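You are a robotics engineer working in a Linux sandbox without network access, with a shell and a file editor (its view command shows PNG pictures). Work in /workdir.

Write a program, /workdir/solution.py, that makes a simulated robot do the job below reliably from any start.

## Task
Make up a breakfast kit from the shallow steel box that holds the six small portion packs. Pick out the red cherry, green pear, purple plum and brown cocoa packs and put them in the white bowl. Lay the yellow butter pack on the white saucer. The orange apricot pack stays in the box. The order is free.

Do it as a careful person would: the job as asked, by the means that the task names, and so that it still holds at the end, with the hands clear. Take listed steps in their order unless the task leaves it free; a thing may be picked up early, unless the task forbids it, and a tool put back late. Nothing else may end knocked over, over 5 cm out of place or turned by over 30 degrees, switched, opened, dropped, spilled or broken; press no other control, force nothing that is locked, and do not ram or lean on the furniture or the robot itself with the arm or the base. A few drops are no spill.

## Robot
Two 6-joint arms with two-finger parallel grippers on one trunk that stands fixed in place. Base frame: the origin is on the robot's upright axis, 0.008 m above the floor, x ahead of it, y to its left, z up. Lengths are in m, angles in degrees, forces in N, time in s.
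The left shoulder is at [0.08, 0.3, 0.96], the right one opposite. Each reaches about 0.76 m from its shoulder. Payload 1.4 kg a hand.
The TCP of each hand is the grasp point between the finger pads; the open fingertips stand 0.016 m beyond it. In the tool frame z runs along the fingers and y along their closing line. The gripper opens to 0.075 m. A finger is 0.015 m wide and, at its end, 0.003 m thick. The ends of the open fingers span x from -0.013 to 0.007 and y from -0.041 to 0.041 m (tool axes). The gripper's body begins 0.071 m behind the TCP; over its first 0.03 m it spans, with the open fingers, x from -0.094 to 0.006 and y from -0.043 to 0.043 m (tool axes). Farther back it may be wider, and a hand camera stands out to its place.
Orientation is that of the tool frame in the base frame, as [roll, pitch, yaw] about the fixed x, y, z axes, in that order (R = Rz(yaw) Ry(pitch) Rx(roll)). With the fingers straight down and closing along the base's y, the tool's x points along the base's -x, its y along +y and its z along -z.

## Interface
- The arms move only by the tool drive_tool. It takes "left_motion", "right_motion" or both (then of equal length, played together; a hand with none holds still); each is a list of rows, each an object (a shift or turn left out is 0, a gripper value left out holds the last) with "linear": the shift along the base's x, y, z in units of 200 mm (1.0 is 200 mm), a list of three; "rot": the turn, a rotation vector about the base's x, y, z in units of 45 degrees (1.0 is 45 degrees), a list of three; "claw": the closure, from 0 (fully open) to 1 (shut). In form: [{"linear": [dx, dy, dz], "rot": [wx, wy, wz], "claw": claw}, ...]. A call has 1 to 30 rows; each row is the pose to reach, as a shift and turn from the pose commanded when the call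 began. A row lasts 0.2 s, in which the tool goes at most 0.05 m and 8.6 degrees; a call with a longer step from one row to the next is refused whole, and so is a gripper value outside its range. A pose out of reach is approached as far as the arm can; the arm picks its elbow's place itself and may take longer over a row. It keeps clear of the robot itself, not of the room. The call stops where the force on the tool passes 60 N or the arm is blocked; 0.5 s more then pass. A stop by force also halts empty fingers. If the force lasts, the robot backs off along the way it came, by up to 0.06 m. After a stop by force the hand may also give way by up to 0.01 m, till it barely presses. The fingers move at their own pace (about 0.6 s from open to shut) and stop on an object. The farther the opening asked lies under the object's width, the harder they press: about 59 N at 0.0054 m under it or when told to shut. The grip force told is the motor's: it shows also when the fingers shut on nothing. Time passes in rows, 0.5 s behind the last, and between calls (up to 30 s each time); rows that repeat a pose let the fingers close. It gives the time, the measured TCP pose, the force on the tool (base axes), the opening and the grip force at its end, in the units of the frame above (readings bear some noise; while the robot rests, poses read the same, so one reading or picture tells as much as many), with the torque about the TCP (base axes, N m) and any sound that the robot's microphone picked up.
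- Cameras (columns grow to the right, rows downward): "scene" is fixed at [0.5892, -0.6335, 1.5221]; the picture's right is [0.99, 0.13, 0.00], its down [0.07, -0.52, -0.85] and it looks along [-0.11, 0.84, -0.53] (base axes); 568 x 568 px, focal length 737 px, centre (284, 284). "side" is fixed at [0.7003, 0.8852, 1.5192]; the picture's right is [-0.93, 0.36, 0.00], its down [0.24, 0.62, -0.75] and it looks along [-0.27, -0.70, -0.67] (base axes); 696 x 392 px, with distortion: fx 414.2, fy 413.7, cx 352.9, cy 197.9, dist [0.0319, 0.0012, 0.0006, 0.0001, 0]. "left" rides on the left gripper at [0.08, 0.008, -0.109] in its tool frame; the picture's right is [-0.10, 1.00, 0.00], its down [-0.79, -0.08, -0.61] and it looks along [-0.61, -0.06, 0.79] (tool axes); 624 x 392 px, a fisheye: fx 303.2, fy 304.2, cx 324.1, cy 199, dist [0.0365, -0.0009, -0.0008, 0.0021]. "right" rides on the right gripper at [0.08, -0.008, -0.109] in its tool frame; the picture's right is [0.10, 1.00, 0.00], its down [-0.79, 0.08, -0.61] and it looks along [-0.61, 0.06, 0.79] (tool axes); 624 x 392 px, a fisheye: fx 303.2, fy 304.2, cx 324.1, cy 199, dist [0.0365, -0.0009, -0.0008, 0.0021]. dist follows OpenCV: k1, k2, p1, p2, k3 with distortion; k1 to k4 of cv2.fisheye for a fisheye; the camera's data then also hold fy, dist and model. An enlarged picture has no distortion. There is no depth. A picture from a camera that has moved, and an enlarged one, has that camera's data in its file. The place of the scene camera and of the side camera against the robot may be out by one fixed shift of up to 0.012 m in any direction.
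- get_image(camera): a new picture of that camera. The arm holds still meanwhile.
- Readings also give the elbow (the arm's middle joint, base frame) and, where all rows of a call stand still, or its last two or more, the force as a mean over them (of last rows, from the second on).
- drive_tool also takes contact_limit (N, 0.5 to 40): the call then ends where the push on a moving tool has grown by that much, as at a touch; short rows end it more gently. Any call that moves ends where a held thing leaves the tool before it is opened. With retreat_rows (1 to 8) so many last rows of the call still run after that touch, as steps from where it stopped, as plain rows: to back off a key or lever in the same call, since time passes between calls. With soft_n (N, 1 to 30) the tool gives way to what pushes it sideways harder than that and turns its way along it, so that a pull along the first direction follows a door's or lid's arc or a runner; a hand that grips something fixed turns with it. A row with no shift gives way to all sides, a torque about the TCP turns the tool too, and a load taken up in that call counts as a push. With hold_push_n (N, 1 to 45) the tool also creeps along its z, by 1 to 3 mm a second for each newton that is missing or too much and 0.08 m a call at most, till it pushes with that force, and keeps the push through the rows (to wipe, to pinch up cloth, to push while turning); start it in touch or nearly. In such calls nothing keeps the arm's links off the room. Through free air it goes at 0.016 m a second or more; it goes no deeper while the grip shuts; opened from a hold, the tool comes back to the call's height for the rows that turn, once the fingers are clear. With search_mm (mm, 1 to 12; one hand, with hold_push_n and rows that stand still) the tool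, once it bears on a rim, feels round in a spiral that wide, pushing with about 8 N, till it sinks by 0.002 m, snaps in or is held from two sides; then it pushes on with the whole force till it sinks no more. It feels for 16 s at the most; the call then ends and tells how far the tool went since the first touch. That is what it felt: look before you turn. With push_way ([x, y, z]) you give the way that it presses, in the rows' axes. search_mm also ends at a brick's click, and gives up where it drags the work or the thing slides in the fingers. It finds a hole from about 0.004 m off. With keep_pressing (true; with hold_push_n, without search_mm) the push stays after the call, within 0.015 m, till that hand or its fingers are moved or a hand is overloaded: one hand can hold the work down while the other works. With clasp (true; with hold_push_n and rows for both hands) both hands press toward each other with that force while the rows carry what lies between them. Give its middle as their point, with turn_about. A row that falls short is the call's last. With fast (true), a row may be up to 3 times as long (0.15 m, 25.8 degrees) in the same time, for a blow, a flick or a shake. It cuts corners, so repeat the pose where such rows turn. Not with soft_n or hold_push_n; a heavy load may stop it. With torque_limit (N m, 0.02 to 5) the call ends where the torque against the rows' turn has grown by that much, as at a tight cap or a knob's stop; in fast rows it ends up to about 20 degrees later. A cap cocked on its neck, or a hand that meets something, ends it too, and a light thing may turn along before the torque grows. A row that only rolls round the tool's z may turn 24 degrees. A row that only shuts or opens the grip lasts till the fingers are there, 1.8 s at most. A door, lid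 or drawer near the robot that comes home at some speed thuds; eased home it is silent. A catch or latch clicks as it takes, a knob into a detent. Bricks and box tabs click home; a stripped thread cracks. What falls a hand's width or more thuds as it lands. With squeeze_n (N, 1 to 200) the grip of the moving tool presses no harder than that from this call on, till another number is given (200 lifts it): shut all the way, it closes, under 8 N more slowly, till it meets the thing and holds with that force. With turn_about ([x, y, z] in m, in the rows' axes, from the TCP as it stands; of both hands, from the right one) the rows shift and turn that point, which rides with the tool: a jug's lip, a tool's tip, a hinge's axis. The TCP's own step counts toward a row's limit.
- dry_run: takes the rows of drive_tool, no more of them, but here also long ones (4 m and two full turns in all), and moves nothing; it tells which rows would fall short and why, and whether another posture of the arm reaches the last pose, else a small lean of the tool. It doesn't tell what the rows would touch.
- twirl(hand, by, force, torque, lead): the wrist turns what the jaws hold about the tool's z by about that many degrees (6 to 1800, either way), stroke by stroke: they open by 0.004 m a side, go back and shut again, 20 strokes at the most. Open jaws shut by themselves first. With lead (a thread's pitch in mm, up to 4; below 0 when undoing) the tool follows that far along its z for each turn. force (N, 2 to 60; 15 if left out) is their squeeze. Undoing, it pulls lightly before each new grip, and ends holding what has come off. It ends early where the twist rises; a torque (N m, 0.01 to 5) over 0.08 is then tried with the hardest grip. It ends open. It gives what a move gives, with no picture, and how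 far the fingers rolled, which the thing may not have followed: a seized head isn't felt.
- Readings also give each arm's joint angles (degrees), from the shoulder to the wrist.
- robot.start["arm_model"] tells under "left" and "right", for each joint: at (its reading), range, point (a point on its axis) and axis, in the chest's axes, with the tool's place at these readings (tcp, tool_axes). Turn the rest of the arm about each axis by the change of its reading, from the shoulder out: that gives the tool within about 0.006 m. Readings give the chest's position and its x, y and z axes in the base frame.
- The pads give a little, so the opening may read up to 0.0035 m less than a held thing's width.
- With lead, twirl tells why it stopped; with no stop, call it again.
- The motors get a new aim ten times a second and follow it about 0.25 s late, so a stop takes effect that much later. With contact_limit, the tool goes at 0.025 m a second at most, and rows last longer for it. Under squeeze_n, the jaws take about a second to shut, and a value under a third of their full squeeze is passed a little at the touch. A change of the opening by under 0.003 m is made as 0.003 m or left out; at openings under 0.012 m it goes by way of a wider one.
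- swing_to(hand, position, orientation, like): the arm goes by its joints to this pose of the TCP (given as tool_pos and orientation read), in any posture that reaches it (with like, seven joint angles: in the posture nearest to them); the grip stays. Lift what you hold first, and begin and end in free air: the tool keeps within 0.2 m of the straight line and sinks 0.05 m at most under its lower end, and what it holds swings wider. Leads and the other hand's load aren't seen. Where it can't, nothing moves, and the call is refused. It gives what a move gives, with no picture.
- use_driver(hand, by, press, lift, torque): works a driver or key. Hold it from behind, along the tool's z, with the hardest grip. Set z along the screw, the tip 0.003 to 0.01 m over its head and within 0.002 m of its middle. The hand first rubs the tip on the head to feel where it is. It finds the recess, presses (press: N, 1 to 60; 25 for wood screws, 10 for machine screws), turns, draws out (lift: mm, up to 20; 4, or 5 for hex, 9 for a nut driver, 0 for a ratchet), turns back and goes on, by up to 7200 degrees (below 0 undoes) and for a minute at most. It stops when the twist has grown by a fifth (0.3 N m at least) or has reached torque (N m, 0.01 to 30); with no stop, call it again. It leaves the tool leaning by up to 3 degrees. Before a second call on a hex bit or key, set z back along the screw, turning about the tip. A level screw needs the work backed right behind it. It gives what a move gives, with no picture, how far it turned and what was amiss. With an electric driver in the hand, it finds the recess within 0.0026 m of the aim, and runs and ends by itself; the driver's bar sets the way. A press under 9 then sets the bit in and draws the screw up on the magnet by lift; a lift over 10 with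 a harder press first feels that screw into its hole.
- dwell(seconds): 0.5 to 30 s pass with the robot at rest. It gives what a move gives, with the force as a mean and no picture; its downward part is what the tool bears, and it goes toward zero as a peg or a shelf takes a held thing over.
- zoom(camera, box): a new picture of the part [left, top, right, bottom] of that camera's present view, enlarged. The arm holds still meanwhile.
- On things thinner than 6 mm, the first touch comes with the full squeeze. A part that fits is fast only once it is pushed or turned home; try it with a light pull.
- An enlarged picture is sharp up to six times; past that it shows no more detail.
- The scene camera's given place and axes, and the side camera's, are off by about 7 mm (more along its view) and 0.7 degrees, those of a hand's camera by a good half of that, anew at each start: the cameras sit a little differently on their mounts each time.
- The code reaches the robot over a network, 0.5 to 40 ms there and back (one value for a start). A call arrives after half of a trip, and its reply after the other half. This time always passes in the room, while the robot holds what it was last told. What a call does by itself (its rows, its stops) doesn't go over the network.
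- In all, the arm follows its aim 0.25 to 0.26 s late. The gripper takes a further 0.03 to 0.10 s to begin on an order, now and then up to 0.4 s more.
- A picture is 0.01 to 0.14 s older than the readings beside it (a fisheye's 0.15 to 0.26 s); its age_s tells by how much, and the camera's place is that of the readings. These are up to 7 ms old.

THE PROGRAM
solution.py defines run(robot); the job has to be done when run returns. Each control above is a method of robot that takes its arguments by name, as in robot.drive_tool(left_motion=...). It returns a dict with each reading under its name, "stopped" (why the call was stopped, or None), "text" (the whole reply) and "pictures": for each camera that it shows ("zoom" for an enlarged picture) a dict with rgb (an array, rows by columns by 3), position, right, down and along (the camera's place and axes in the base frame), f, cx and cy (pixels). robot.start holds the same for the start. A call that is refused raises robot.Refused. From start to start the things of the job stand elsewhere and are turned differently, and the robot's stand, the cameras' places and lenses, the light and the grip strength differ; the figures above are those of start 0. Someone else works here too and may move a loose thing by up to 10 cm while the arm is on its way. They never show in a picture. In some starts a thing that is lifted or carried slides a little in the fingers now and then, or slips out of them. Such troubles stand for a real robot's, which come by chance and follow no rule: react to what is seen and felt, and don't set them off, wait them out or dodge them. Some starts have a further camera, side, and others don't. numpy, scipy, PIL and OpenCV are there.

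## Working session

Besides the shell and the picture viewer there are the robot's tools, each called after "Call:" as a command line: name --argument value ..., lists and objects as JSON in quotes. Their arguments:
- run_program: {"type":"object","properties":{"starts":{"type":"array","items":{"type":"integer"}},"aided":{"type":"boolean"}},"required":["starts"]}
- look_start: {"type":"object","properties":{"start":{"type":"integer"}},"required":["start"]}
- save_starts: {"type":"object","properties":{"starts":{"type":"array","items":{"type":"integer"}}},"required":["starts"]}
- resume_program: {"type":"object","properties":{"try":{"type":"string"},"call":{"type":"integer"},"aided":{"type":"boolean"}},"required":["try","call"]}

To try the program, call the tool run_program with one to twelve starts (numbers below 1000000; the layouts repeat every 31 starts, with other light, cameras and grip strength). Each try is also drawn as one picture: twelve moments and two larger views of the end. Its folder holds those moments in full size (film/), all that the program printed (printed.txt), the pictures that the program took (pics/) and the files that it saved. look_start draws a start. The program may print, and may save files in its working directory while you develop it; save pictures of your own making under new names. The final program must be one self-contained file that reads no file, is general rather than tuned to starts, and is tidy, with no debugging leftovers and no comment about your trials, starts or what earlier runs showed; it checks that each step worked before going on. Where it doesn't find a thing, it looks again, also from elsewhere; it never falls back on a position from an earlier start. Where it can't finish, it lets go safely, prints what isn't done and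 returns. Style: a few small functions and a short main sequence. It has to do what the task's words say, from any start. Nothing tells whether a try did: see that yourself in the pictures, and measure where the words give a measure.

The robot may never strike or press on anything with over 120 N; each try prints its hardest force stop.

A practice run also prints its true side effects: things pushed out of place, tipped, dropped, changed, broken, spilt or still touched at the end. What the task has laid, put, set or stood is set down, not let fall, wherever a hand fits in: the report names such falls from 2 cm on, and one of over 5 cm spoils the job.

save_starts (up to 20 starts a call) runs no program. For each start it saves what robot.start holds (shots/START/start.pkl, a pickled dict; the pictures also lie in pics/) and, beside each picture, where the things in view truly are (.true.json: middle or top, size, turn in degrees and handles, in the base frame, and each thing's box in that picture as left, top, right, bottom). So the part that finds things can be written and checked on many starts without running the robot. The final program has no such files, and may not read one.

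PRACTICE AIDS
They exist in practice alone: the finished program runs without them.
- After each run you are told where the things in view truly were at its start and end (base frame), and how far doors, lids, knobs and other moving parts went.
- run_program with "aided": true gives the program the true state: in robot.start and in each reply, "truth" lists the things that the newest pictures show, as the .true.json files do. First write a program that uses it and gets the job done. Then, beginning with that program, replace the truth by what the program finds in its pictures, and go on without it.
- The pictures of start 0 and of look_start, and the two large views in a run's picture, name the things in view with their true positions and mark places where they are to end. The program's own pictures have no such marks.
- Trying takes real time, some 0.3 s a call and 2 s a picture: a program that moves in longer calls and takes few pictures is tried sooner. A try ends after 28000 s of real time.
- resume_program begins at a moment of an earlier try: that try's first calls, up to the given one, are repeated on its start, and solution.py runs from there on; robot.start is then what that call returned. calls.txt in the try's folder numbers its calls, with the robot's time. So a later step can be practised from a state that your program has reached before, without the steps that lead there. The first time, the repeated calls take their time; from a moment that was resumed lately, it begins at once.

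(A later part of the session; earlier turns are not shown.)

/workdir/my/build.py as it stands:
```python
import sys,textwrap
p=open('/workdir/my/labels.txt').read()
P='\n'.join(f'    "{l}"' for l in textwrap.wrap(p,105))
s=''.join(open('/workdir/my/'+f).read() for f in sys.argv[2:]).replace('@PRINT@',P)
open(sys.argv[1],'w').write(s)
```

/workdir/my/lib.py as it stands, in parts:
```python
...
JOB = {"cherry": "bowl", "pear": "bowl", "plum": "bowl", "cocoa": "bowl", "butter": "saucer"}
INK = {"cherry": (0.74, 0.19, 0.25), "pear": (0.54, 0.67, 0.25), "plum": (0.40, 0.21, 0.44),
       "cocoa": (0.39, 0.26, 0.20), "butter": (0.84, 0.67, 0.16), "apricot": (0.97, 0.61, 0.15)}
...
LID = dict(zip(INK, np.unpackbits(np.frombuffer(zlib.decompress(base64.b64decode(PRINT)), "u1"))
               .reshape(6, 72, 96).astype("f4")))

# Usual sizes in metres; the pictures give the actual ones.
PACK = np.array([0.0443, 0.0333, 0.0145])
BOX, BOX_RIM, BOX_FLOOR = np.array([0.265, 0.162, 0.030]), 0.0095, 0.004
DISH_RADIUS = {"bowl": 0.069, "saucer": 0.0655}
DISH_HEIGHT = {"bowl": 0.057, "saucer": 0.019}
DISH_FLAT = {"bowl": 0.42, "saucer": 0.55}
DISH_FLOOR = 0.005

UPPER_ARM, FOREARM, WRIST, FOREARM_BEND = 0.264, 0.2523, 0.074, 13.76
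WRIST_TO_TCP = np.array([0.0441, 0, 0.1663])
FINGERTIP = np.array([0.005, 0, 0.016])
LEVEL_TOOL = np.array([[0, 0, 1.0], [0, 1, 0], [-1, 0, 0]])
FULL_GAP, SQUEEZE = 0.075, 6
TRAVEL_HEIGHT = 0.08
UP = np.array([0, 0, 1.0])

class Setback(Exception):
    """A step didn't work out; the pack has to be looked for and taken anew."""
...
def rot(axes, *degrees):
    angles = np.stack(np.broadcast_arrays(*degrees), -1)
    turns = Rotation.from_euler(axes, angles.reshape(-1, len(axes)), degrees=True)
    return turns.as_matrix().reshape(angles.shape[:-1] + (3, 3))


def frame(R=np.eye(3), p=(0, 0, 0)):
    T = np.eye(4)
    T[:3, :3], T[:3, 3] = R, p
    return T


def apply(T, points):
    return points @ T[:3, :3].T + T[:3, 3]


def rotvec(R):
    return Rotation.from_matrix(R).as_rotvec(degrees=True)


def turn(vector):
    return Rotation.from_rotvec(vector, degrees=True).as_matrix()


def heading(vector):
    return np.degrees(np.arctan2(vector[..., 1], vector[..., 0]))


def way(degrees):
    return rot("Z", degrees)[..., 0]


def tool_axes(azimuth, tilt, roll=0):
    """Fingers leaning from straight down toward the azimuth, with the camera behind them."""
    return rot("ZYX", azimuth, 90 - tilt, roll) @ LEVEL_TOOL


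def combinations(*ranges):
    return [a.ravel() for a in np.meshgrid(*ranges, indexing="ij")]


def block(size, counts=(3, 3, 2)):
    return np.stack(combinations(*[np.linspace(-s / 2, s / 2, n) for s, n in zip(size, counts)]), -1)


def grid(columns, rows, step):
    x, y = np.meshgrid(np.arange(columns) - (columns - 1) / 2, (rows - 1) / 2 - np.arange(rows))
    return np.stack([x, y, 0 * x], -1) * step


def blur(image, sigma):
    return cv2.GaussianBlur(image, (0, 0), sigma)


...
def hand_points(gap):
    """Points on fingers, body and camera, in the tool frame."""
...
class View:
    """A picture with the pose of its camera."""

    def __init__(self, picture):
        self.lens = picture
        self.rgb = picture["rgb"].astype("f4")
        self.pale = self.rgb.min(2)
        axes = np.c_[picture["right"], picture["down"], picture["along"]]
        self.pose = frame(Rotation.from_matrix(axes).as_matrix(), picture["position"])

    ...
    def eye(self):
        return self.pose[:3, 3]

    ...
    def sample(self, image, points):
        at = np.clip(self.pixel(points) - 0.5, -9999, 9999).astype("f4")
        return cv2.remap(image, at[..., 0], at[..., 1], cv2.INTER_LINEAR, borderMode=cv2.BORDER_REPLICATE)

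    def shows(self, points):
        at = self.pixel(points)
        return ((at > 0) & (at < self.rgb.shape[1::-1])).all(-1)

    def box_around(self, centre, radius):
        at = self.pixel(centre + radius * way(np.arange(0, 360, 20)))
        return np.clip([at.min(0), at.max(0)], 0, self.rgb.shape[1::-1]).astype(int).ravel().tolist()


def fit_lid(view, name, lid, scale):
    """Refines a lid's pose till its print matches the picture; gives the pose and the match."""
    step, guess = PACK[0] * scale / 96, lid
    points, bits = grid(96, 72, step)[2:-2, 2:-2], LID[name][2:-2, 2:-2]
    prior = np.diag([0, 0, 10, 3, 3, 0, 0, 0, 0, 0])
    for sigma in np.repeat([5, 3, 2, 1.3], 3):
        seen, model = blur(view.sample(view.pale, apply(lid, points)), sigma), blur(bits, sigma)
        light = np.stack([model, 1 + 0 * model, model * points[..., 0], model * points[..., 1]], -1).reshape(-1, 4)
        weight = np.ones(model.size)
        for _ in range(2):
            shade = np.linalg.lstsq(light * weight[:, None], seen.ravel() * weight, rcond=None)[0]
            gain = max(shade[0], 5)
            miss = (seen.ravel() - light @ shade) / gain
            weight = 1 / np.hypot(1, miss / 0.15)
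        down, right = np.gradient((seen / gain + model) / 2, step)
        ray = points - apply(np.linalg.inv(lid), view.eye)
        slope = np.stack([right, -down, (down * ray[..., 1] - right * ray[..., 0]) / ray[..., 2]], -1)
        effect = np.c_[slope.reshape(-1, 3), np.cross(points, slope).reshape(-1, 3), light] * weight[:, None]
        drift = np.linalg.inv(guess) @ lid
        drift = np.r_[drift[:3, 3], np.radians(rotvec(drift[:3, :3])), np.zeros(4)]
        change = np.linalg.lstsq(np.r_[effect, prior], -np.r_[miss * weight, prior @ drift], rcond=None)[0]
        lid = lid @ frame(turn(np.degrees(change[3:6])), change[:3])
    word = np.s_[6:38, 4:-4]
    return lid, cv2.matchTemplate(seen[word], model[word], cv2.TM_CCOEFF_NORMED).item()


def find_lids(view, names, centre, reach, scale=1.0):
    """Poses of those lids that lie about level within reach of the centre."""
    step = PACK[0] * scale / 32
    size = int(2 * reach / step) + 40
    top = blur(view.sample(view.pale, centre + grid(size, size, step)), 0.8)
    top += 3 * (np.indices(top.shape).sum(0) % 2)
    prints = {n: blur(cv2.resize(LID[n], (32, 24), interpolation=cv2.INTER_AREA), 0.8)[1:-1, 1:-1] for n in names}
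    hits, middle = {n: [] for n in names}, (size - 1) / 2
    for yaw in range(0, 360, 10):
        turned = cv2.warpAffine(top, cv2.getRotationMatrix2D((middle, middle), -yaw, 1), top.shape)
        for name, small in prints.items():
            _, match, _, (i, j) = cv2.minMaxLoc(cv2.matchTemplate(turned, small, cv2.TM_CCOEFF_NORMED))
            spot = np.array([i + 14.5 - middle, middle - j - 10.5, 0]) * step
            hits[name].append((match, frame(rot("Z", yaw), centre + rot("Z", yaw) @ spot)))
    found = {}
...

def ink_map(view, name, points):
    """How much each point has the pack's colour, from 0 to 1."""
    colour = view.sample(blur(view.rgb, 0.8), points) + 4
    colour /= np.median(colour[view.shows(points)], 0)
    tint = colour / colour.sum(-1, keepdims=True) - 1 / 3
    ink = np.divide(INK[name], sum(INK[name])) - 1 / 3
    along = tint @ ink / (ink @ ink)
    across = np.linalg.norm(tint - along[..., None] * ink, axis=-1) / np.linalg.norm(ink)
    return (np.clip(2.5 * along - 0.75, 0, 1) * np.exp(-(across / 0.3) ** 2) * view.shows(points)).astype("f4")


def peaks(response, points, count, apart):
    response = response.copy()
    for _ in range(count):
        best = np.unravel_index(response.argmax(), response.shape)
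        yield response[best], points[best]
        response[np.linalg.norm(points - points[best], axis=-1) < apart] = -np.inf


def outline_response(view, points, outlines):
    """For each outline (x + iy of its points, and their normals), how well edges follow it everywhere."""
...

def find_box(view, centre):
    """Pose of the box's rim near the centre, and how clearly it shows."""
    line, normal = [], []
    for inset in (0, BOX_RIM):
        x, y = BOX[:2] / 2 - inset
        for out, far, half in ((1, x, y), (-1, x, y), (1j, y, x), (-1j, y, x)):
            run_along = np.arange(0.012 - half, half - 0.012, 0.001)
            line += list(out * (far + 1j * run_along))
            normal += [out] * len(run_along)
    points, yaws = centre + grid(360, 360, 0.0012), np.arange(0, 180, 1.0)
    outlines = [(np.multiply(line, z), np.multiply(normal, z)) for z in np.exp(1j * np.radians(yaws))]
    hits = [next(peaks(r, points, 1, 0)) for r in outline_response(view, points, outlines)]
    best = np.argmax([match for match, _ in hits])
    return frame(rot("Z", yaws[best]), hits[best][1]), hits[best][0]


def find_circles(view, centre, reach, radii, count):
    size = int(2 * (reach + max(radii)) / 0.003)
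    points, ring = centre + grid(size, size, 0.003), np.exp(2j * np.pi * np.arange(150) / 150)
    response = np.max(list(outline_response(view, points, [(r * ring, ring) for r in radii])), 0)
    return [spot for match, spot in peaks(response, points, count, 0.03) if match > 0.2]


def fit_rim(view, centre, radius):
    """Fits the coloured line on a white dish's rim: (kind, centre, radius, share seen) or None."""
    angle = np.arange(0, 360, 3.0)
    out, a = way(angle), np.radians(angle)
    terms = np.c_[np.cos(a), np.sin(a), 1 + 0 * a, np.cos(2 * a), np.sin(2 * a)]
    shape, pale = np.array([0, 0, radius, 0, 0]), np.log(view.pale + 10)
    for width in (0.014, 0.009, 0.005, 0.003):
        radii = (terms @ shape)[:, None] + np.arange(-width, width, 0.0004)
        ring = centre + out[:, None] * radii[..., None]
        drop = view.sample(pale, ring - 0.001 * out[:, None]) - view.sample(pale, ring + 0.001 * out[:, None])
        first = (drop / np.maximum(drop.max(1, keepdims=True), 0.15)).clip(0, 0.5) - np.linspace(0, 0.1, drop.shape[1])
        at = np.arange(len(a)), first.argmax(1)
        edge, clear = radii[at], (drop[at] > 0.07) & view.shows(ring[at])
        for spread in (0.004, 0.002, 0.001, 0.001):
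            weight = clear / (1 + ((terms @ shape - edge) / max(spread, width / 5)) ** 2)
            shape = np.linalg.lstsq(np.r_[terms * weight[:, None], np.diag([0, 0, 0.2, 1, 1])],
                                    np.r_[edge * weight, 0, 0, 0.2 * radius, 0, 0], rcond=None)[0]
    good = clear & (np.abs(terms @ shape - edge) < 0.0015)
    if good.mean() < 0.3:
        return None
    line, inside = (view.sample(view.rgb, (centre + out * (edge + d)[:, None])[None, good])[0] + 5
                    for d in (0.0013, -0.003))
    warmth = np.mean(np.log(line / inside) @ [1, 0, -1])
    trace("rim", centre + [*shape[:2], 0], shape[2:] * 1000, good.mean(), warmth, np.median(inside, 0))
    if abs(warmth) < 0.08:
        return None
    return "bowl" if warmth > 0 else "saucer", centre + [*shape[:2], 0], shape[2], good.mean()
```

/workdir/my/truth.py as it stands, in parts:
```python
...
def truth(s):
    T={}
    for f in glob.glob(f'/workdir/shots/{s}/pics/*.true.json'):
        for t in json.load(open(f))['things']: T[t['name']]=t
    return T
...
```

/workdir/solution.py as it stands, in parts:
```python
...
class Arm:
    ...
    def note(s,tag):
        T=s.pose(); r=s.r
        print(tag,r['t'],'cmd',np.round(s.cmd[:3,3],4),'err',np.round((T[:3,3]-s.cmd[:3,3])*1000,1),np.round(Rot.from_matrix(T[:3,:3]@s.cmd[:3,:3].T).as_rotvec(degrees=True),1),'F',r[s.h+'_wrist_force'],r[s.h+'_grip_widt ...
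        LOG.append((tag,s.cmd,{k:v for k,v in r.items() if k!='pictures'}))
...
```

```bash
cd /workdir && python3 - <<'E'
s=open('my/core.py').read()
s=s.replace('''UPPER_ARM, FOREARM, WRIST, FOREARM_BEND = 0.264, 0.2523, 0.074, 13.76
WRIST_TO_TCP = np.array([0.0441, 0, 0.1663])
FINGERTIP = np.array([0.005, 0, 0.016])
''','''SHOULDER, SHOULDER_OFFSET = np.array([0.06, 0.3, 0.96]), 0.02
LINKS, FOREARM_BEND, LONGEST_SPAN = np.array([0.264, 0.2523, 0.074]), 13.76, 0.511
WRIST_TO_TCP = np.array([0.0441, 0, 0.1663])
FINGERTIP, HAND_CAMERA = np.array([0.005, 0, 0.016]), np.array([0.08, 0, -0.109])
''')
s=s.replace('''FULL_GAP, SQUEEZE = 0.075, 6
TRAVEL_HEIGHT = 0.08
''','''FULL_GAP, SQUEEZE = 0.075, 5
TRAVEL_HEIGHT, HOVER = 0.085, 0.035
''')
s=s.replace('''def tool_axes(azimuth, tilt, roll=0):
    """Fingers leaning from straight down toward the azimuth, with the camera behind them."""
    return rot("ZYX", azimuth, 90 - tilt, roll) @ LEVEL_TOOL
''','''def levelled(T):
    return frame(rot("Z", heading(T[:3, 0])), T[:3, 3])


def along_ray(eye, point, height):
    return eye + (point - eye) * (height - eye[2]) / (point[2] - eye[2])


def tool_axes(azimuth, tilt, lean=0):
    """Fingers tilted from straight down toward the azimuth, with the camera behind them."""
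    return rot("ZXY", azimuth, lean, 90 - tilt) @ LEVEL_TOOL
''')
s=s.replace('''    def __init__(self, picture):
        self.lens = picture
''','''    def __init__(self, picture, correction=np.eye(4)):
        self.lens = picture
''').replace('''self.pose = frame(Rotation''','''self.pose = correction @ frame(Rotation''')
a=s.index('def fit_lid');b=s.index('def ink_map')
s=s[:a]+'''def fit_lid(view, name, lid, scale):
    """Refines a lid's pose till its print matches the picture; None if it doesn't."""
    step, guess = PACK[0] * scale / 96, lid
    points, bits = grid(96, 72, step)[2:-2, 2:-2], LID[name][2:-2, 2:-2]
    prior = np.diag([0, 0, 10, 3, 3, 0, 0, 0, 0, 0])
    for sigma in np.repeat([5, 3, 2, 1.3], 3):
        seen, model = blur(view.sample(view.pale, apply(lid, points)), sigma), blur(bits, sigma)
        light = np.stack([model, 1 + 0 * model, model * points[..., 0], model * points[..., 1]], -1).reshape(-1, 4)
        weight = np.ones(model.size)
        for _ in range(2):
            shade = np.linalg.lstsq(light * weight[:, None], seen.ravel() * weight, rcond=None)[0]
            gain = max(shade[0], 5)
            miss = (seen.ravel() - light @ shade) / gain
            weight = 1 / np.hypot(1, miss / 0.15)
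        down, right = np.gradient((seen / gain + model) / 2, step)
        ray = points - apply(np.linalg.inv(lid), view.eye)
        slope = np.stack([right, -down, (down * ray[..., 1] - right * ray[..., 0]) / ray[..., 2]], -1)
        effect = np.c_[slope.reshape(-1, 3), np.cross(points, slope).reshape(-1, 3), light] * weight[:, None]
        drift = np.linalg.inv(guess) @ lid
        drift = np.r_[drift[:3, 3], np.radians(rotvec(drift[:3, :3])), np.zeros(4)]
        change = np.linalg.lstsq(np.r_[effect, prior], -np.r_[miss * weight, prior @ drift], rcond=None)[0]
        lid = lid @ frame(turn(np.degrees(change[3:6])), change[:3])
    match = {n: cv2.matchTemplate(seen[6:38, 4:-4], blur(LID[n], sigma)[8:40, 6:-6], cv2.TM_CCOEFF_NORMED).item()
             for n in LID}
    trace("lid", name, match[name], max(match.values()), lid[:3, 3], rotvec(lid[:3, :3] @ guess[:3, :3].T))
    return lid if match[name] >= max(0.75, *match.values()) and lid[2, 2] > 0.3 else None


def find_lids(view, names, centre, reach, scale):
    """Poses of those lids that lie about level within reach of the centre."""
    step = PACK[0] * scale / 32
    size = int(2 * reach / step) + 40
    points = centre + grid(size, size, step)
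    top = blur(view.sample(view.pale, points) * view.shows(points), 0.8)
    grain = np.random.default_rng(0).normal(0, 3, top.shape).astype("f4")
    prints = {n: blur(cv2.resize(LID[n], (32, 24), interpolation=cv2.INTER_AREA), 0.8)[1:-1, 1:-1] for n in names}
    hits, middle = {n: [] for n in names}, (size - 1) / 2
    for yaw in range(0, 360, 10):
        turned = cv2.warpAffine(top, cv2.getRotationMatrix2D((middle, middle), -yaw, 1), top.shape) + grain
        for name, small in prints.items():
            _, match, _, (i, j) = cv2.minMaxLoc(cv2.matchTemplate(turned, small, cv2.TM_CCOEFF_NORMED))
            spot = np.array([i + 14.5 - middle, middle - j - 10.5, 0]) * step
            hits[name].append((match, frame(rot("Z", yaw), centre + rot("Z", yaw) @ spot)))
    found = {}
    for name in names:
        for _, guess in sorted(hits[name], key=lambda hit: -hit[0])[:4]:
            if (lid := fit_lid(view, name, guess, scale)) is not None:
                found[name] = lid
                break
    return found


'''+s[b:]
a=s.index('def find_box');b=s.index('def find_circles')
s=s[:a]+'''def find_box(view, centre, yaws):
    """How clearly the box's rim shows near the centre, and its pose."""
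    line, normal = [], []
    for inset in (0, BOX_RIM):
        x, y = BOX[:2] / 2 - inset
        for out, far, half in ((1, x, y), (-1, x, y), (1j, y, x), (-1j, y, x)):
            run_along = np.arange(0.012 - half, half - 0.012, 0.001)
            line += list(out * (far + 1j * run_along))
            normal += [out] * len(run_along)
    points = centre + grid(360, 360, 0.0012)
    outlines = [(np.multiply(line, z), np.multiply(normal, z)) for z in np.exp(1j * np.radians(yaws))]
    hits = [next(peaks(r, points, 1, 0)) for r in outline_response(view, points, outlines)]
    best = np.argmax([match for match, _ in hits])
    return hits[best][0], frame(rot("Z", yaws[best]), hits[best][1])


'''+s[b:]
s=s.replace('''"""Fits the coloured line on a white dish's rim: (kind, centre, radius, share seen) or None."""''','''"""Fits the coloured line on a white dish's rim: (centre, radius, the line's warmth) or None."""''')
s=s.replace('''    if abs(warmth) < 0.08:
        return None
    return "bowl" if warmth > 0 else "saucer", centre + [*shape[:2], 0], shape[2], good.mean()
''','''    return centre + [*shape[:2], 0], shape[2], warmth


def mount_error(view, tool, gap):
    """How clearly the dark fingertips show, and the camera's shift that puts them where they are."""
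    corners = FINGERTIP + [[0, 0.0078, -0.027], [0, 0.003, 0], [0, 0, 0], [-0.011, 0, 0], [-0.031, 0, -0.024]]
    edges = [(a + (b - a) * t, b - a) for a, b, n in zip(corners, corners[1:], (12, 3, 5, 8))
             for t in np.linspace(0.1, 0.9, n)]
    points, along = np.swapaxes(edges, 0, 1)
    points = points + [0, gap / 2, 0]
    points, along = apply(tool, np.r_[points, points * [1, -1, 1]]), np.r_[along, along * [-1, 1, -1]] @ tool[:3, :3].T
    out = np.cross(points - view.eye, along)
    out *= 0.0006 / np.linalg.norm(out, axis=1, keepdims=True)
    image, best = np.log(blur(view.rgb.mean(2), 1) + 10), np.zeros(3)
    for size, counts in (([0.02, 0.02, 0.036], (21, 21, 37)), ([0.0025, 0.0025, 0.004], (11, 11, 17))):
        shifts = best + block(size, counts) @ view.pose[:3, :3].T
        at = points - shifts[:, None]
        contrast = np.tanh((view.sample(image, at + out) - view.sample(image, at - out)) / 0.25).mean(1)
        best = shifts[contrast.argmax()]
    return contrast.max(), best @ tool[:3, :3]
''')
open('my/core.py','w').write(s)
E
cat > my/arm.py <<'E'


# ---------------------------------------------------------------- the arm

class Arm:
    """One arm. Its pose is the reading, turned by the skew that its camera has measured."""

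    def __init__(self, robot, hand):
        self.robot, self.hand, self.reading = robot, hand, robot.start
        self.shoulder = SHOULDER * [1, 1 if hand == "left" else -1, 1]
        self.skew, self.mount, self.mount_clarity = np.eye(3), np.zeros(3), 0.4
        self.home, self.load = self.pose, None

    @property
    def pose(self):
        R = rot("xyz", *self.reading[self.hand + "_orientation"])
        return frame(self.skew @ R, self.reading[self.hand + "_tool_pos"])

    @property
    def gap(self):
        return self.reading[self.hand + "_grip_width"]

    def points(self):
        return np.r_[hand_points(self.gap), np.zeros((0, 3)) if self.load is None else self.load]

    def joints(self, R, p):
        """Joint angles for tool poses, and the span from shoulder to wrist that they need."""
        R = self.skew.T @ R
        wrist = p - R @ WRIST_TO_TCP - self.shoulder
        M = rot("Z", -heading(wrist)) @ R @ LEVEL_TOOL.T
        pitch = np.arctan2(-M[..., 2, 0], M[..., 0, 0])
        yaw, roll = np.arcsin(M[..., 1, 0].clip(-1, 1)), np.arctan2(-M[..., 1, 2], M[..., 1, 1])
        upper, fore, last = LINKS
        z = np.hypot(wrist[..., 0], wrist[..., 1]) - SHOULDER_OFFSET - 1j * wrist[..., 2] - last * np.exp(1j * pitch)
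        elbow = np.arccos(((abs(z) ** 2 - upper ** 2 - fore ** 2) / (2 * upper * fore)).clip(-1, 1))
        lift = np.angle(z) - np.angle(upper + fore * np.exp(1j * elbow))
        bend = pitch - lift - elbow - np.radians(FOREARM_BEND)
        return np.stack([heading(wrist), *np.degrees([lift, elbow, bend, yaw, roll])], -1), abs(z)

    def pose_at(self, q):
        pitches = np.cumsum(q[1:4]) + [0, 0, FOREARM_BEND]
        z = SHOULDER_OFFSET + LINKS @ np.exp(1j * np.radians(pitches))
        R = rot("Z", q[0]) @ rot("YZX", pitches[2], q[4], q[5]) @ LEVEL_TOOL
        return frame(self.skew @ R, self.shoulder + way(q[0]) * z.real - UP * z.imag + R @ WRIST_TO_TCP)

    def strain(self, R, p):
        """A cost for tool poses: 0 within easy reach, infinite out of reach."""
        q, span = self.joints(R, p)
        possible = (np.abs(q[..., [0, 3, 4, 5]]) < [100, 82, 75, 110]).all(-1) & (span < LONGEST_SPAN)
        return np.where(possible, np.maximum(span - 0.495, 0) / 0.016, np.inf)

    def above(self, pose, height):
        """The pose raised by that much, and drawn in as far as the reach demands."""
        R, p = pose[:3, :3], pose[:3, 3] + height * UP
        for _ in range(3):
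            q, span = self.joints(R, p)
            p = p - way(q[0]) * max(span - LONGEST_SPAN, 0)
        return frame(R, p)

    def clear_of(self, pose, level):
        return self.above(pose, max(level - apply(pose, self.points())[:, 2].min(), 0))

    def path(self, start, goal):
        steps = int(max(np.linalg.norm(goal[:3, 3] - start[:3, 3]) / 0.025,
                        np.linalg.norm(rotvec(goal[:3, :3] @ start[:3, :3].T)) / 4)) + 2
        first, last = (self.joints(T[:3, :3], T[:3, 3])[0] for T in (start, goal))
        return [self.pose_at(q) for q in np.linspace(first, last, steps + 1)[1:]]

    def drive(self, poses, gap=None, **options):
        """Plays the poses as shifts from the measured pose, which takes out the joints' sag."""
        for first in range(0, len(poses), 29):
            now, part = self.pose, poses[first:first + 29]
            rows = [{"linear": ((T[:3, 3] - now[:3, 3]) / 0.2).tolist(),
                     "rot": (rotvec(T[:3, :3] @ now[:3, :3].T) @ self.skew / 45).tolist(),
                     **({} if gap is None else {"claw": float(1 - min(gap / FULL_GAP, 1))})}
                    for T in part + part[-1:]]
            self.reading = self.robot.drive_tool(**{self.hand + "_motion": rows}, **options)
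            trace("drive", self, part[-1], options)
            if self.reading["stopped"]:
                if "contact_limit" not in options:
                    raise Setback(self.reading["stopped"])
                return

    def move(self, goal, gap=None, **options):
        self.drive(self.path(self.pose, goal), gap, **options)

    def travel(self, goal, level, gap=None):
        """Goes up to the level, across, and down to the goal."""
        if apply(self.pose, self.points())[:, 2].min() < level - 0.005:
            self.move(self.clear_of(self.pose, level + 0.005))
        over = self.clear_of(goal, level)
        self.drive([self.clear_of(T, level) for T in self.path(self.pose, over)], gap)
        if over[2, 3] > goal[2, 3]:
            self.move(goal)

    def set_gap(self, gap):
        self.drive([self.pose] * 7, gap, squeeze_n=SQUEEZE)

    def look(self, box=None):
        picture = take_picture(self.robot, self.hand, box)
        tool = self.pose
        about_tcp = frame(self.skew, tool[:3, 3] - self.skew @ tool[:3, 3])
        if self.mount_clarity < 0.85 and self.load is None and box is None:
            clarity, mount = mount_error(View(picture, about_tcp), tool, self.gap)
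            trace("mount", clarity, mount * 1000)
            if clarity > self.mount_clarity:
                self.mount_clarity, self.mount = clarity, mount
        return View(picture, frame(p=tool[:3, :3] @ self.mount) @ about_tcp)


def take_picture(robot, camera, box=None):
    if box is None:
        return robot.get_image(camera=camera)["pictures"][camera]
    return robot.zoom(camera=camera, box=box)["pictures"]["zoom"]
E
cat > my/job.py <<'E'


# ---------------------------------------------------------------- the map

class Scene:
    """Poses of the packs' middles, and of the rims of box, bowl and saucer."""

    def __init__(self):
        self.pose, self.size, self.radius = {}, {}, {}
        self.scale, self.untouched = 1.0, set(INK)

    @property
    def counter(self):
        return self.pose["box"][2, 3] - BOX[2]

    @property
    def level(self):
        return self.counter + TRAVEL_HEIGHT

    def place(self, name):
        return self.pose[name][:3, 3]

    def note_lid(self, name, lid):
        self.pose[name], self.size[name] = lid @ frame(p=-UP * PACK[2] / 2), PACK * [self.scale, self.scale, 1]

    def heights(self, points, skip=None):
        """The height of what lies under each point."""
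        def outside(name, size):
            local = (points - self.place(name)) @ levelled(self.pose[name])[:3, :2]
            return np.maximum(np.abs(local[..., 0]) - size[0] / 2, np.abs(local[..., 1]) - size[1] / 2)

        top = np.interp(outside("box", BOX), [-BOX_RIM - 0.005, -BOX_RIM - 0.001, 0.002, 0.003],
                        [BOX_FLOOR, BOX[2], BOX[2], 0])
        for kind, r in self.radius.items():
            x, y, _ = np.moveaxis(points - self.place(kind), -1, 0)
            top = np.maximum(top, np.interp(np.hypot(x, y), [DISH_FLAT[kind] * r, r, r + 0.009, r + 0.01],
                                            [DISH_FLOOR, DISH_HEIGHT[kind], DISH_HEIGHT[kind], 0]))
        top += self.counter
        for name, size in self.size.items():
            if name != skip:
                top = np.maximum(top, self.place(name)[2] + size[2] / 2 - 4 * outside(name, size).clip(0))
        return top

    def lies_in(self, name, holder):
        x, y, z = apply(np.linalg.inv(self.pose[holder]), self.place(name))
        if holder == "box":
            return abs(x) < BOX[0] / 2 and abs(y) < BOX[1] / 2
        return np.hypot(x, y) < self.radius[holder] - (0.01 if holder == "bowl" else 0.02)

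    def follow(self, lids):
        """Moves the box and its packs as far as the lids agree that they have moved."""
        old = {n: self.pose[n] @ frame(p=UP * PACK[2] / 2) for n in lids if n in self.size}
        shifts = {n: lids[n][:3, 3] - old[n][:3, 3] for n in old}
        moves = [levelled(lids[n]) @ np.linalg.inv(levelled(old[n])) for n in old]
        groups = [[n for n in old if np.linalg.norm(apply(move, old[n][:3, 3]) - lids[n][:3, 3]) < 0.008]
                  for move in moves]
        group = max(groups, key=lambda g: len(g) - np.linalg.norm(shifts[g[0]]), default=[])
        if len(group) > 1 or any(np.linalg.norm(shifts[n]) < 0.012 for n in group):
            R = rot("Z", heading(sum(lids[n][:3, :3] @ old[n][0, :3] for n in group)))
            move = frame(R, np.mean([lids[n][:3, 3] - R @ old[n][:3, 3] for n in group], 0))
            trace("follow", group, heading(R[:, 0]), (apply(move, self.place("box")) - self.place("box")) * 1000)
            for name in ["box", *self.size]:
                if name == "box" or self.lies_in(name, "box") or name in self.untouched:
                    self.pose[name] = move @ self.pose[name]
            for kind in self.radius:
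                self.pose[kind][2, 3] = self.counter + DISH_HEIGHT[kind]


def enlarge(look, view, spot, radius):
    box = view.box_around(spot, radius)
    return look(box) if min(box[2] - box[0], box[3] - box[1]) > 12 else view


def colour_spots(view, name, height, count):
    points = np.array([0.6, 0, height]) + grid(250, 600, 0.003)
    ink = ink_map(view, name, points)
    return [spot for match, spot in peaks(blur(ink, 4) - blur(ink, 10), points, count, 0.05) if match > 0.02]


def survey_box(scene, look, view):
    """Finds the packs by colour and print, then the box around them, whose size gives the scale."""
    for spot in colour_spots(view, "pear", SHOULDER[2] - 0.1, 4):
        close = enlarge(look, view, spot, 0.19)
        lids = find_lids(close, INK, spot, 0.17, 1.0)
        if len(lids) < 3:
            continue
        middle = np.median([lid[:3, 3] for lid in lids.values()], 0)
        _, box = find_box(close, middle + UP * (BOX[2] - BOX_FLOOR - PACK[2]), np.arange(0, 180, 1.5))
        yaws = heading(box[:3, 0]) + np.arange(-1.5, 1.6, 0.5)
        match, box = max((find_box(close, close.eye + (box[:3, 3] - close.eye) * k, yaws)
                          for k in np.arange(0.94, 1.065, 0.0075)), key=lambda hit: hit[0])
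        trace("box", match, box[:3, 3], list(lids))
        if match > 0.35:
            scene.pose["box"], height = box, box[2, 3] - BOX[2] + BOX_FLOOR + PACK[2]
            scene.scale = (height - close.eye[2]) / (middle[2] - close.eye[2])
            for name, lid in lids.items():
                scene.note_lid(name, frame(levelled(lid)[:3, :3], along_ray(close.eye, lid[:3, 3], height)))
            return


def survey_dishes(scene, look, view, kinds):
    """Tells the bowl by its yellow rim and the saucer by its blue one."""
    centre, kinds = scene.place("box"), set(kinds)
    for spot in find_circles(view, centre, 0.5, np.arange(0.058, 0.081, 0.003), 6):
        if kinds and (rim := fit_rim(enlarge(look, view, spot, 0.1), spot, 0.068)):
            middle, radius, warmth = rim
            kind = "bowl" if warmth > 0 else "saucer"
            middle = along_ray(view.eye, middle, scene.counter + DISH_HEIGHT[kind])
            radius *= (middle[2] - view.eye[2]) / (centre[2] - view.eye[2])
            if kind in kinds and abs(warmth) > 0.12 and abs(radius / DISH_RADIUS[kind] - 1) < 0.15:
                scene.pose[kind], scene.radius[kind] = frame(p=middle), radius
                kinds.remove(kind)
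    return not kinds


def viewpoints(robot, arms):
    """Ways to look: by the fixed cameras, then by each hand from several places high up."""
    fixed = [lambda box=None, camera=camera: View(take_picture(robot, camera, box))
             for camera in ("scene", "side") if camera in robot.start["pictures"]]
    yield from fixed
    for arm in arms:
        for azimuth in (0, 25, -25):
            pose = frame(tool_axes(azimuth, 25), arm.shoulder + 0.38 * way(azimuth) + 0.08 * UP)
            arm.travel(pose, SHOULDER[2])
            yield arm.look
    yield from fixed


def survey(robot, arms):
    scene = Scene()
    for look in viewpoints(robot, arms):
        view = look()
        if "box" not in scene.pose:
            survey_box(scene, look, view)
        if "box" in scene.pose and survey_dishes(scene, look, view, set(DISH_RADIUS) - set(scene.radius)):
            break
    trace("survey", scene)
    return scene


# ---------------------------------------------------------------- planning

def posed(R, p, points):
    return points @ np.swapaxes(R, -1, -2) + p[:, None]


def plan_view(arm, scene, spot, distance):
    """A pose from which the hand camera sees the spot beyond the fingertips, as steeply as can be."""
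    tilt, farther = combinations(np.arange(15, 61, 2.5), np.arange(0, 0.4, 0.01))
    R = tool_axes(heading(spot - arm.shoulder), tilt)
    p = spot - R @ HAND_CAMERA - (distance + farther[:, None]) * (R @ [-0.31, 0, 0.95])
    too_low = posed(R, p, arm.points())[..., 2].min(1) < scene.level
    best = (arm.strain(R, p) * 0.1 + 10 * too_low + tilt / 100 + 4 * farther).argmin()
    return arm.above(frame(R[best], p[best]), 0)


def plan_grasp(arm, scene, name, wanted_tilt):
    """The tool pose and the opening that take the pack with the least risk."""
    side, swivel, lean, tilt, back, bias, room = combinations(
        range(4), [0, -20, 20], [0, -10, 10], np.arange(10, 56, 2.5), [0, 0.12, 0.24, -0.2],
        [0, -0.002, 0.002], [0.007, 0.005, 0.003])
    size, azimuth = scene.size[name], heading(scene.pose[name][:3, 0]) + 90 * side
    length, width = size[side % 2], size[1 - side % 2]
    gap = width + 2 * room + 0.0005 * np.abs(swivel)
    R = tool_axes(azimuth + swivel, tilt, lean)
    tip = scene.place(name) - (back * length + 0.005)[:, None] * way(azimuth) + bias[:, None] * R[..., 1]
    p = tip - R @ FINGERTIP + UP * (np.abs(R[:, 2, 1]) * gap / 2 + 0.0005 - size[2] / 2)[:, None]
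    cost = (arm.strain(R, p) + tilt / 30 + (np.maximum(wanted_tilt - tilt, 0) / 20) ** 2 + 3 * np.abs(back)
            + 150 * (0.007 - room + np.abs(bias)) + np.abs(swivel) / 15 + np.abs(lean) / 8)
    best = (np.inf,)
    for part in np.array_split(np.argsort(cost), 40):
        if cost[part[0]] >= best[0]:
            break
        shut = hand_points(0)
        points = posed(R[part], p[part], shut + (hand_points(1) - shut) * gap[part, None, None])
        hit = (scene.heights(points, name) - points[..., 2]).max(1).clip(0)
        best = min(best, *zip(cost[part] + 300 * hit, hit, part))
    if best[0] == np.inf or best[1] > 0.008:
        raise Setback("the fingers can't get at it")
    i = best[2]
    trace("grasp", name, best[0], dict(hit=best[1] * 1000, side=side[i], sw=swivel[i], lean=lean[i], tilt=tilt[i], back=back[i], bias=bias[i] * 1000, room=room[i] * 1000, span=arm.joints(R[i], p[i])[1]))
    return frame(R[i], p[i]), gap[i], width[i]


def plan_release(arm, scene, name, held):
    """The tool pose that sets the held pack down lowest and flattest in its dish."""
    kind = JOB[name]
    others = sum(scene.lies_in(n, kind) for n in scene.size if n != name)
    outward = heading(scene.place(kind) - arm.shoulder)
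    azimuth, tilt, lean, nearer = combinations(outward + np.arange(-30, 31, 15), np.arange(10, 71, 2.5),
                                               [0, -10, 10], np.arange(0, 0.036, 0.007))
    R = tool_axes(azimuth, tilt, lean)
    aside = [0, 0.02, -0.02, 0][others % 4] * way(azimuth + 90)
    p = scene.place(kind) + aside - nearer[:, None] * way(outward) - R @ held[:3, 3]
    pack = apply(held, block(scene.size[name]))
    points = posed(R, p, np.r_[pack, hand_points(arm.gap + 0.008)])
    rise = scene.heights(points, name) - points[..., 2]
    p[:, 2] += rise.max(1) + 0.002
    fall, slant = rise.max(1) - rise[:, :len(pack)].max(1), np.degrees(np.arccos((R @ held[:3, 2])[:, 2].clip(-1, 1)))
    height = p[:, 2] + (R @ held[:3, 3])[:, 2] - scene.counter
    cost = (arm.strain(R, p) + 100 * fall + 60 * height + (slant / 25) ** 2 + 40 * nearer
            + np.abs(azimuth - outward) / 100 + np.abs(lean) / 30)
    i = cost.argmin()
    if cost[i] == np.inf:
        raise Setback(f"the {kind} is out of reach")
    trace("release", name, cost[i], dict(az=azimuth[i] - outward, tilt=tilt[i], lean=lean[i], near=nearer[i] * 1000, fall=fall[i] * 1000, slant=slant[i], height=height[i] * 1000, span=arm.joints(R[i], p[i])[1]))
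    return frame(R[i], p[i])


def tilt_to_reach(arm, spot):
    tilt = np.arange(10, 71, 2.5)
    strain = arm.strain(tool_axes(heading(spot - arm.shoulder), tilt), spot)
    return tilt[(strain.clip(0, 100) + tilt / 10 - (strain == np.inf) * tilt / 5).argmin()]


# ---------------------------------------------------------------- the steps

def sight_packs(arm, scene, spot, reach):
    """Measures the lids around the spot. Those that lie flat show the hand's skew and the map's shift."""
    view = arm.look()
    lids = find_lids(view, INK, spot + UP * PACK[2] / 2, reach, scene.scale)
    flat = [n for n in lids if n in scene.untouched and lids[n][2, 2] > 0.98]
    if flat:
        R, tcp = turn(np.degrees(np.cross(np.median([lids[n][:3, 2] for n in flat], 0), UP))), arm.pose[:3, 3]
        arm.skew = R @ arm.skew
        lids = {n: frame(R, tcp - R @ tcp) @ lid for n, lid in lids.items()}
        scene.follow({n: lids[n] for n in flat})
    for name, lid in lids.items():
        scene.note_lid(name, lid)
    trace("packs", arm, scene, list(lids))
    return lids


def sight_dish(arm, scene, kind, reach):
    view, radius = arm.look(), scene.radius[kind]
    for spot in find_circles(view, scene.place(kind), reach, [radius], 3):
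        rim = fit_rim(view, spot, radius)
        if rim and abs(rim[1] / radius - 1) < 0.1:
            shift = frame(p=rim[0] - scene.place(kind))
            trace("dish", kind, shift[:3, 3] * 1000, rim[1] / radius, rim[2])
            for name in [n for n in scene.size if scene.lies_in(n, kind)] + [kind]:
                scene.pose[name] = shift @ scene.pose[name]
            return True
    trace("dish", kind, "not seen")
    return False


def locate(arm, scene, name):
    spot = scene.place(name if name in scene.pose else "box")
    for distance in (0.2, 0.28):
        arm.travel(plan_view(arm, scene, spot, distance), scene.level, FULL_GAP)
        if name in sight_packs(arm, scene, spot, 0.13):
            return
    raise Setback("it isn't to be seen")


def pick(arm, scene, name):
    """Takes the pack and lifts it; gives its pose in the hand and the pose where it was taken."""
    wanted_tilt = tilt_to_reach(arm, scene.place(JOB[name]) * [1, 1, 0] + UP * (scene.counter + 0.025))
    grasp, gap, width = plan_grasp(arm, scene, name, wanted_tilt)
    arm.travel(arm.above(grasp, HOVER), scene.level, gap)
    expected = scene.place(name)
    if name not in sight_packs(arm, scene, expected, 0.06) or np.linalg.norm(scene.place(name) - expected) > 0.015:
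        raise Setback("it has moved")
    grasp, gap, width = plan_grasp(arm, scene, name, wanted_tilt)
    arm.move(arm.above(grasp, HOVER - 0.005), gap)
    arm.move(arm.above(grasp, 0.019))
    scene.untouched.discard(name)
    arm.move(grasp, contact_limit=8)
    if arm.pose[2, 3] > grasp[2, 3] + 0.007:
        raise Setback("the fingers didn't get down beside it")
    arm.set_gap(0)
    if abs(arm.gap - width) > 0.006:
        raise Setback("the fingers didn't close on it")
    held = np.linalg.inv(arm.pose) @ scene.pose[name]
    held[1, 3] = 0
    arm.load = apply(held, block(scene.size[name]))
    return held


def set_down(arm, scene, name, held):
    kind = JOB[name]
    arm.travel(plan_view(arm, scene, scene.place(kind), 0.2), scene.level)
    if not sight_dish(arm, scene, kind, 0.12):
        raise Setback("the dish isn't to be seen")
    release = plan_release(arm, scene, name, held)
    arm.travel(arm.clear_of(release, scene.level), scene.level)
    sight_dish(arm, scene, kind, 0.12)
    release = plan_release(arm, scene, name, held)
    arm.move(arm.above(release, 0.02))
    arm.move(release, contact_limit=6)
    scene.pose[name], arm.load = arm.pose @ held, None
    arm.set_gap(arm.gap + 0.009)
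    arm.move(arm.above(arm.pose, 0.03))


def run(robot):
    arms = [Arm(robot, "left"), Arm(robot, "right")]
    scene = survey(robot, arms)
    arm = min(arms, key=lambda a: np.linalg.norm(a.shoulder - scene.place("box")))
    arm.travel(plan_view(arm, scene, scene.place("box"), 0.28), scene.level + 0.02, FULL_GAP)
    sight_packs(arm, scene, scene.place("box") - UP * 0.019, 0.15)
    for name in JOB:
        for _ in range(4):
            try:
                locate(arm, scene, name)
                if scene.lies_in(name, JOB[name]):
                    break
                set_down(arm, scene, name, pick(arm, scene, name))
            except Setback as setback:
                print(f"{name}: {setback}")
                if arm.load is not None or name not in scene.untouched:
                    arm.load = None
                    if arm.gap > 0.01 and arm.reading[arm.hand + "_gripper_force"] > 2:
                        return
                    break
    arm.travel(arm.clear_of(arm.home, scene.level), scene.level)
E
cat > my/dev.py <<'E'


# ---- development harness
import pickle, traceback, time
np.set_printoptions(precision=3, suppress=True, linewidth=250)
LOG, TRUTH, NPIC = [], {}, [0]
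def _f(x):
    if isinstance(x, dict): return ' '.join(f'{k}={_f(v)}' for k, v in x.items())
    if isinstance(x, (float, np.floating)): return f'{x:.3g}'
    return str(x)
def _err(scene, n):
    key = {'box': 'fruit pan', 'bowl': 'cereal bowl', 'saucer': 'saucer'}.get(n, n + ' portion')
    if key not in TRUTH: return f'{n[:3]} {scene.place(n)}'
    t = TRUTH[key]; c = np.array(t['centre'])
    if n not in INK: c[2] = t['foot_top_z'][1]
    return f'{n[:3]} {np.round((scene.place(n) - c) * 1000).astype(int)}'
OUT = []
def say(*a): OUT.append(' '.join(_f(x) for x in a))
def trace(tag, *a):
    if tag == 'drive':
        arm, T, o = a; r = arm.reading; P = arm.pose
        say(f'#{NPIC[0]} t={r["t"]} to', T[:3, 3], 'tilt', np.degrees(np.arccos(-T[2, 2])), 'err', np.round((P[:3, 3] - T[:3, 3]) * 1000, 1), 'F', r[arm.hand + '_wrist_force'], 'gap', arm.gap, r[arm.hand + '_gripper_force'], o, r['stopped'] or '', [f'{k}:{v}' for k, v in r.items() if 'reach' in k or 'sound' in k or 'hear' in k] or '')
    elif tag == 'survey':
        s = a[0]; say('survey scale', s.scale, s.radius, *[_err(s, n) for n in s.pose])
    elif tag == 'packs':
        arm, s, names = a; say(f'  #{NPIC[0]} packs skew', np.round(rotvec(arm.skew), 1), *[_err(s, n) for n in names + ['box']])
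    elif tag == 'lid':
        if a[1] > 0.6: say('      lid', *a)
    else: say('  ', tag, *a)
class Spy:
    def __init__(s, robot): s.robot = robot; s.start = robot.start; s.Refused = robot.Refused; s.see(robot.start)
    def see(s, r):
        for t in r.get('truth') or []:
            old = TRUTH.get(t['name'])
            if old and 'size' in t and np.linalg.norm(np.subtract(old['centre'], t['centre'])) > 0.003: say('        TRUE', t['name'], t['centre'], t['yaw'], t['tilt'], 'was', old['centre'])
            TRUTH[t['name']] = t
    def __getattr__(s, k):
        def call(**kw):
            r = getattr(s.robot, k)(**kw); NPIC[0] += 1; s.see(r); return r
        return call
_look = Arm.look
def look(self, box=None):
    v = _look(self, box)
    LOG.append(dict(n=NPIC[0], lens={k: x for k, x in v.lens.items() if k != 'rgb'}, pose=v.pose, tool=self.pose, gap=self.gap, truth=dict(TRUTH), scene=pickle.loads(pickle.dumps(SC[0].__dict__)) if SC else None))
    return v
Arm.look = look
SC = []
_init = Scene.__init__
def init(self): _init(self); SC[:] = [self]
Scene.__init__ = init
_run, _print = run, print
def print(*a): say('PRINT', *a); _print(*a)
def run(robot):
    t = time.process_time(); LOG.clear(); TRUTH.clear(); OUT.clear(); NPIC[0] = 0
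    try: _run(Spy(robot))
    except Exception: print(traceback.format_exc()[-900:])
    _print('calls', NPIC[0], 'cpu', round(time.process_time() - t))
    open('trace.txt', 'w').write('\n'.join(OUT) + '\n'); pickle.dump(LOG, open('log.pkl', 'wb'))
E
python3 my/build.py my/lib.py core.py arm.py job.py && python3 my/build.py solution.py core.py arm.py job.py dev.py && cat > my/t8.py <<'E'
import sys;sys.path.insert(0,'my')
import lib,pickle,time;from lib import *;from truth import truth
np.set_printoptions(precision=3,suppress=True,linewidth=200)
lib.trace=lambda t,*a:print('   ',t,*[{k:round(float(v),3) for k,v in x.items()} if isinstance(x,dict) else x for x in a])
class R: pass
def world(s):
    T=truth(s);w=Scene();z=T['saucer']['foot_top_z'][0]
    for n in JOB: w.note_lid(n,frame(rot('Z',T[n+' portion']['yaw']),np.add(T[n+' portion']['centre'],[0,0,0.007])))
    c=w.pose['cocoa'];w.note_lid('apricot',c@frame(p=[0,0.09,0.007]));w.pose['box']=c@frame(rot('Z',90),[0.0375,0,0.0187])
    for k,n in(('bowl','cereal bowl'),('saucer','saucer')): w.pose[k]=frame(p=[*T[n]['centre'][:2],z+DISH_HEIGHT[k]]);w.radius[k]=DISH_RADIUS[k]
    r=R();r.start=pickle.load(open(f'shots/{s}/start.pkl','rb'))
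    return w,Arm(r,'right' if s%31==30 else 'left')
if __name__=='__main__':
  for s in map(int,sys.argv[1:]):
    w,a=world(s);print(s)
    q,sp=a.joints(a.pose[:3,:3],a.pose[:3,3]);assert np.abs(a.pose_at(q)-a.pose).max()<1e-6
    for n in JOB:
        t=time.time();wt=tilt_to_reach(a,w.place(JOB[n])*[1,1,0]+UP*(w.counter+0.025))
        g,gap,wd=plan_grasp(a,w,n,wt);held=np.linalg.inv(g)@w.pose[n];a.reading=dict(a.reading);a.reading[a.hand+'_grip_width']=wd;t1=time.time()
        r=plan_release(a,w,n,held);w.pose[n]=r@held
        v=plan_view(a,w,w.place(JOB[n]),0.2)
        if n in('cherry','butter'):print('  ',n,wt,'view',v[:3,3]-w.place(JOB[n]),np.degrees(np.arccos(-v[2,2])).round(),round(t1-t,1),round(time.time()-t1,1))
E
python3 my/t8.py 0 19 26
```

```text
0
    grasp cherry 0.5 {'hit': 0.0, 'side': 2.0, 'sw': 0.0, 'lean': 0.0, 'tilt': 15.0, 'back': 0.0, 'bias': 0.0, 'room': 7.0, 'span': 0.486}
    release cherry 0.8550000000000058 {'az': 0.0, 'tilt': 15.0, 'lean': 0.0, 'near': 0.0, 'fall': 0.0, 'slant': 0.0, 'height': 14.25, 'span': 0.49}
   cherry 15.0 view [-0.017 -0.006  0.081] 25.0 0.1 0.0
    grasp pear 0.5 {'hit': 0.0, 'side': 2.0, 'sw': 0.0, 'lean': 0.0, 'tilt': 15.0, 'back': 0.0, 'bias': 0.0, 'room': 7.0, 'span': 0.492}
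    release pear 2.0490462083273084 {'az': 0.0, 'tilt': 17.5, 'lean': 0.0, 'near': 0.0, 'fall': 0.38, 'slant': 2.5, 'height': 33.351, 'span': 0.486}
    grasp plum 0.6666666666666666 {'hit': 0.0, 'side': 2.0, 'sw': 0.0, 'lean': 0.0, 'tilt': 20.0, 'back': 0.0, 'bias': 0.0, 'room': 7.0, 'span': 0.487}
    release plum 2.906293056844895 {'az': 15.0, 'tilt': 22.5, 'lean': 0.0, 'near': 0.0, 'fall': 0.0, 'slant': 2.5, 'height': 45.772, 'span': 0.476}
    grasp cocoa 1.0149348495455046 {'hit': 0.0, 'side': 2.0, 'sw': 0.0, 'lean': 0.0, 'tilt': 30.0, 'back': 0.0, 'bias': 0.0, 'room': 7.0, 'span': 0.495}
    release cocoa 3.736293056844895 {'az': 0.0, 'tilt': 30.0, 'lean': 0.0, 'near': 0.0, 'fall': 0.0, 'slant': 0.0, 'height': 62.272, 'span': 0.441}
    grasp butter 1.3778103210173722 {'hit': 0.148, 'side': 2.0, 'sw': 0.0, 'lean': 0.0, 'tilt': 32.5, 'back': 0.0, 'bias': 0.0, 'room': 7.0, 'span': 0.479}
    release butter 1.1147478241580602 {'az': 0.0, 'tilt': 40.0, 'lean': 0.0, 'near': 0.0, 'fall': 0.0, 'slant': 7.5, 'height': 17.079, 'span': 0.491}
   butter 42.5 view [-0.045  0.025  0.087] 38.0 0.0 0.0
19
    grasp cherry 0.8958333333333334 {'hit': 0.0, 'side': 2.0, 'sw': 0.0, 'lean': 0.0, 'tilt': 25.0, 'back': 0.0, 'bias': 0.0, 'room': 7.0, 'span': 0.489}
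    release cherry 1.0091746757815556 {'az': 0.0, 'tilt': 30.0, 'lean': 0.0, 'near': 0.0, 'fall': 0.0, 'slant': 5.0, 'height': 16.153, 'span': 0.489}
   cherry 30.0 view [-0.031 -0.004  0.077] 35.0 0.0 0.0
    grasp pear 0.9322916666666666 {'hit': 0.0, 'side': 2.0, 'sw': 0.0, 'lean': 0.0, 'tilt': 27.5, 'back': 0.0, 'bias': 0.0, 'room': 7.0, 'span': 0.489}
    release pear 2.0510675265977025 {'az': 0.0, 'tilt': 30.0, 'lean': 0.0, 'near': 0.0, 'fall': 0.0, 'slant': 2.5, 'height': 33.612, 'span': 0.495}
    grasp plum 1.0833333333333333 {'hit': 0.0, 'side': 2.0, 'sw': 0.0, 'lean': 0.0, 'tilt': 32.5, 'back': 0.0, 'bias': 0.0, 'room': 7.0, 'span': 0.49}
    release plum 2.921958552194583 {'az': 15.0, 'tilt': 35.0, 'lean': 0.0, 'near': 0.0, 'fall': 0.0, 'slant': 2.5, 'height': 46.033, 'span': 0.487}
    grasp cocoa 1.4166666666666667 {'hit': 0.0, 'side': 2.0, 'sw': 0.0, 'lean': 0.0, 'tilt': 42.5, 'back': 0.0, 'bias': 0.0, 'room': 7.0, 'span': 0.493}
    release cocoa 3.7519585521945835 {'az': 0.0, 'tilt': 42.5, 'lean': 0.0, 'near': 0.0, 'fall': 0.0, 'slant': 0.0, 'height': 62.533, 'span': 0.449}
    grasp butter 3.266666666666667 {'hit': 0.0, 'side': 2.0, 'sw': 0.0, 'lean': 0.0, 'tilt': 50.0, 'back': 0.0, 'bias': 0.0, 'room': 3.0, 'span': 0.45}
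    release butter 3.9008265918600973 {'az': 0.0, 'tilt': 60.0, 'lean': 0.0, 'near': 35.0, 'fall': 2.281, 'slant': 10.0, 'height': 30.703, 'span': 0.499}
   butter 70.0 view [-0.083  0.057  0.08 ] 52.0 0.0 0.0
26
    grasp cherry 2.666666666666667 {'hit': 0.0, 'side': 2.0, 'sw': 0.0, 'lean': 0.0, 'tilt': 50.0, 'back': 0.0, 'bias': 0.0, 'room': 7.0, 'span': 0.415}
    release cherry 5.3289909746239195 {'az': 0.0, 'tilt': 67.5, 'lean': 0.0, 'near': 35.0, 'fall': 0.0, 'slant': 17.5, 'height': 56.276, 'span': 0.496}
   cherry 70.0 view [-0.086 -0.029  0.062] 60.0 0.0 0.0
    grasp pear 2.666666666666667 {'hit': 0.0, 'side': 2.0, 'sw': 0.0, 'lean': 0.0, 'tilt': 50.0, 'back': 0.0, 'bias': 0.0, 'room': 7.0, 'span': 0.396}
    release pear 6.834855423241141 {'az': 0.0, 'tilt': 70.0, 'lean': 0.0, 'near': 35.0, 'fall': 0.0, 'slant': 20.0, 'height': 79.914, 'span': 0.494}
    grasp plum 2.666666666666667 {'hit': 0.0, 'side': 2.0, 'sw': 0.0, 'lean': 0.0, 'tilt': 50.0, 'back': 0.0, 'bias': 0.0, 'room': 7.0, 'span': 0.39}
    release plum 8.358053977231988 {'az': -15.0, 'tilt': 70.0, 'lean': 0.0, 'near': 35.0, 'fall': 1.027, 'slant': 20.0, 'height': 97.217, 'span': 0.499}
    grasp cocoa 2.515625 {'hit': 0.0, 'side': 2.0, 'sw': 0.0, 'lean': 0.0, 'tilt': 52.5, 'back': 0.0, 'bias': 0.0, 'room': 7.0, 'span': 0.457}
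    release cocoa 9.630507585101519 {'az': 0.0, 'tilt': 70.0, 'lean': 0.0, 'near': 35.0, 'fall': 0.0, 'slant': 17.5, 'height': 120.042, 'span': 0.504}
    grasp butter 2.2666666666666666 {'hit': 0.0, 'side': 2.0, 'sw': 0.0, 'lean': 0.0, 'tilt': 50.0, 'back': 0.0, 'bias': 0.0, 'room': 3.0, 'span': 0.487}
    release butter 0.8550000000000003 {'az': 0.0, 'tilt': 50.0, 'lean': 0.0, 'near': 0.0, 'fall': 0.0, 'slant': 0.0, 'height': 14.25, 'span': 0.475}
   butter 47.5 view [-0.055  0.02   0.082] 42.0 0.0 0.0
```

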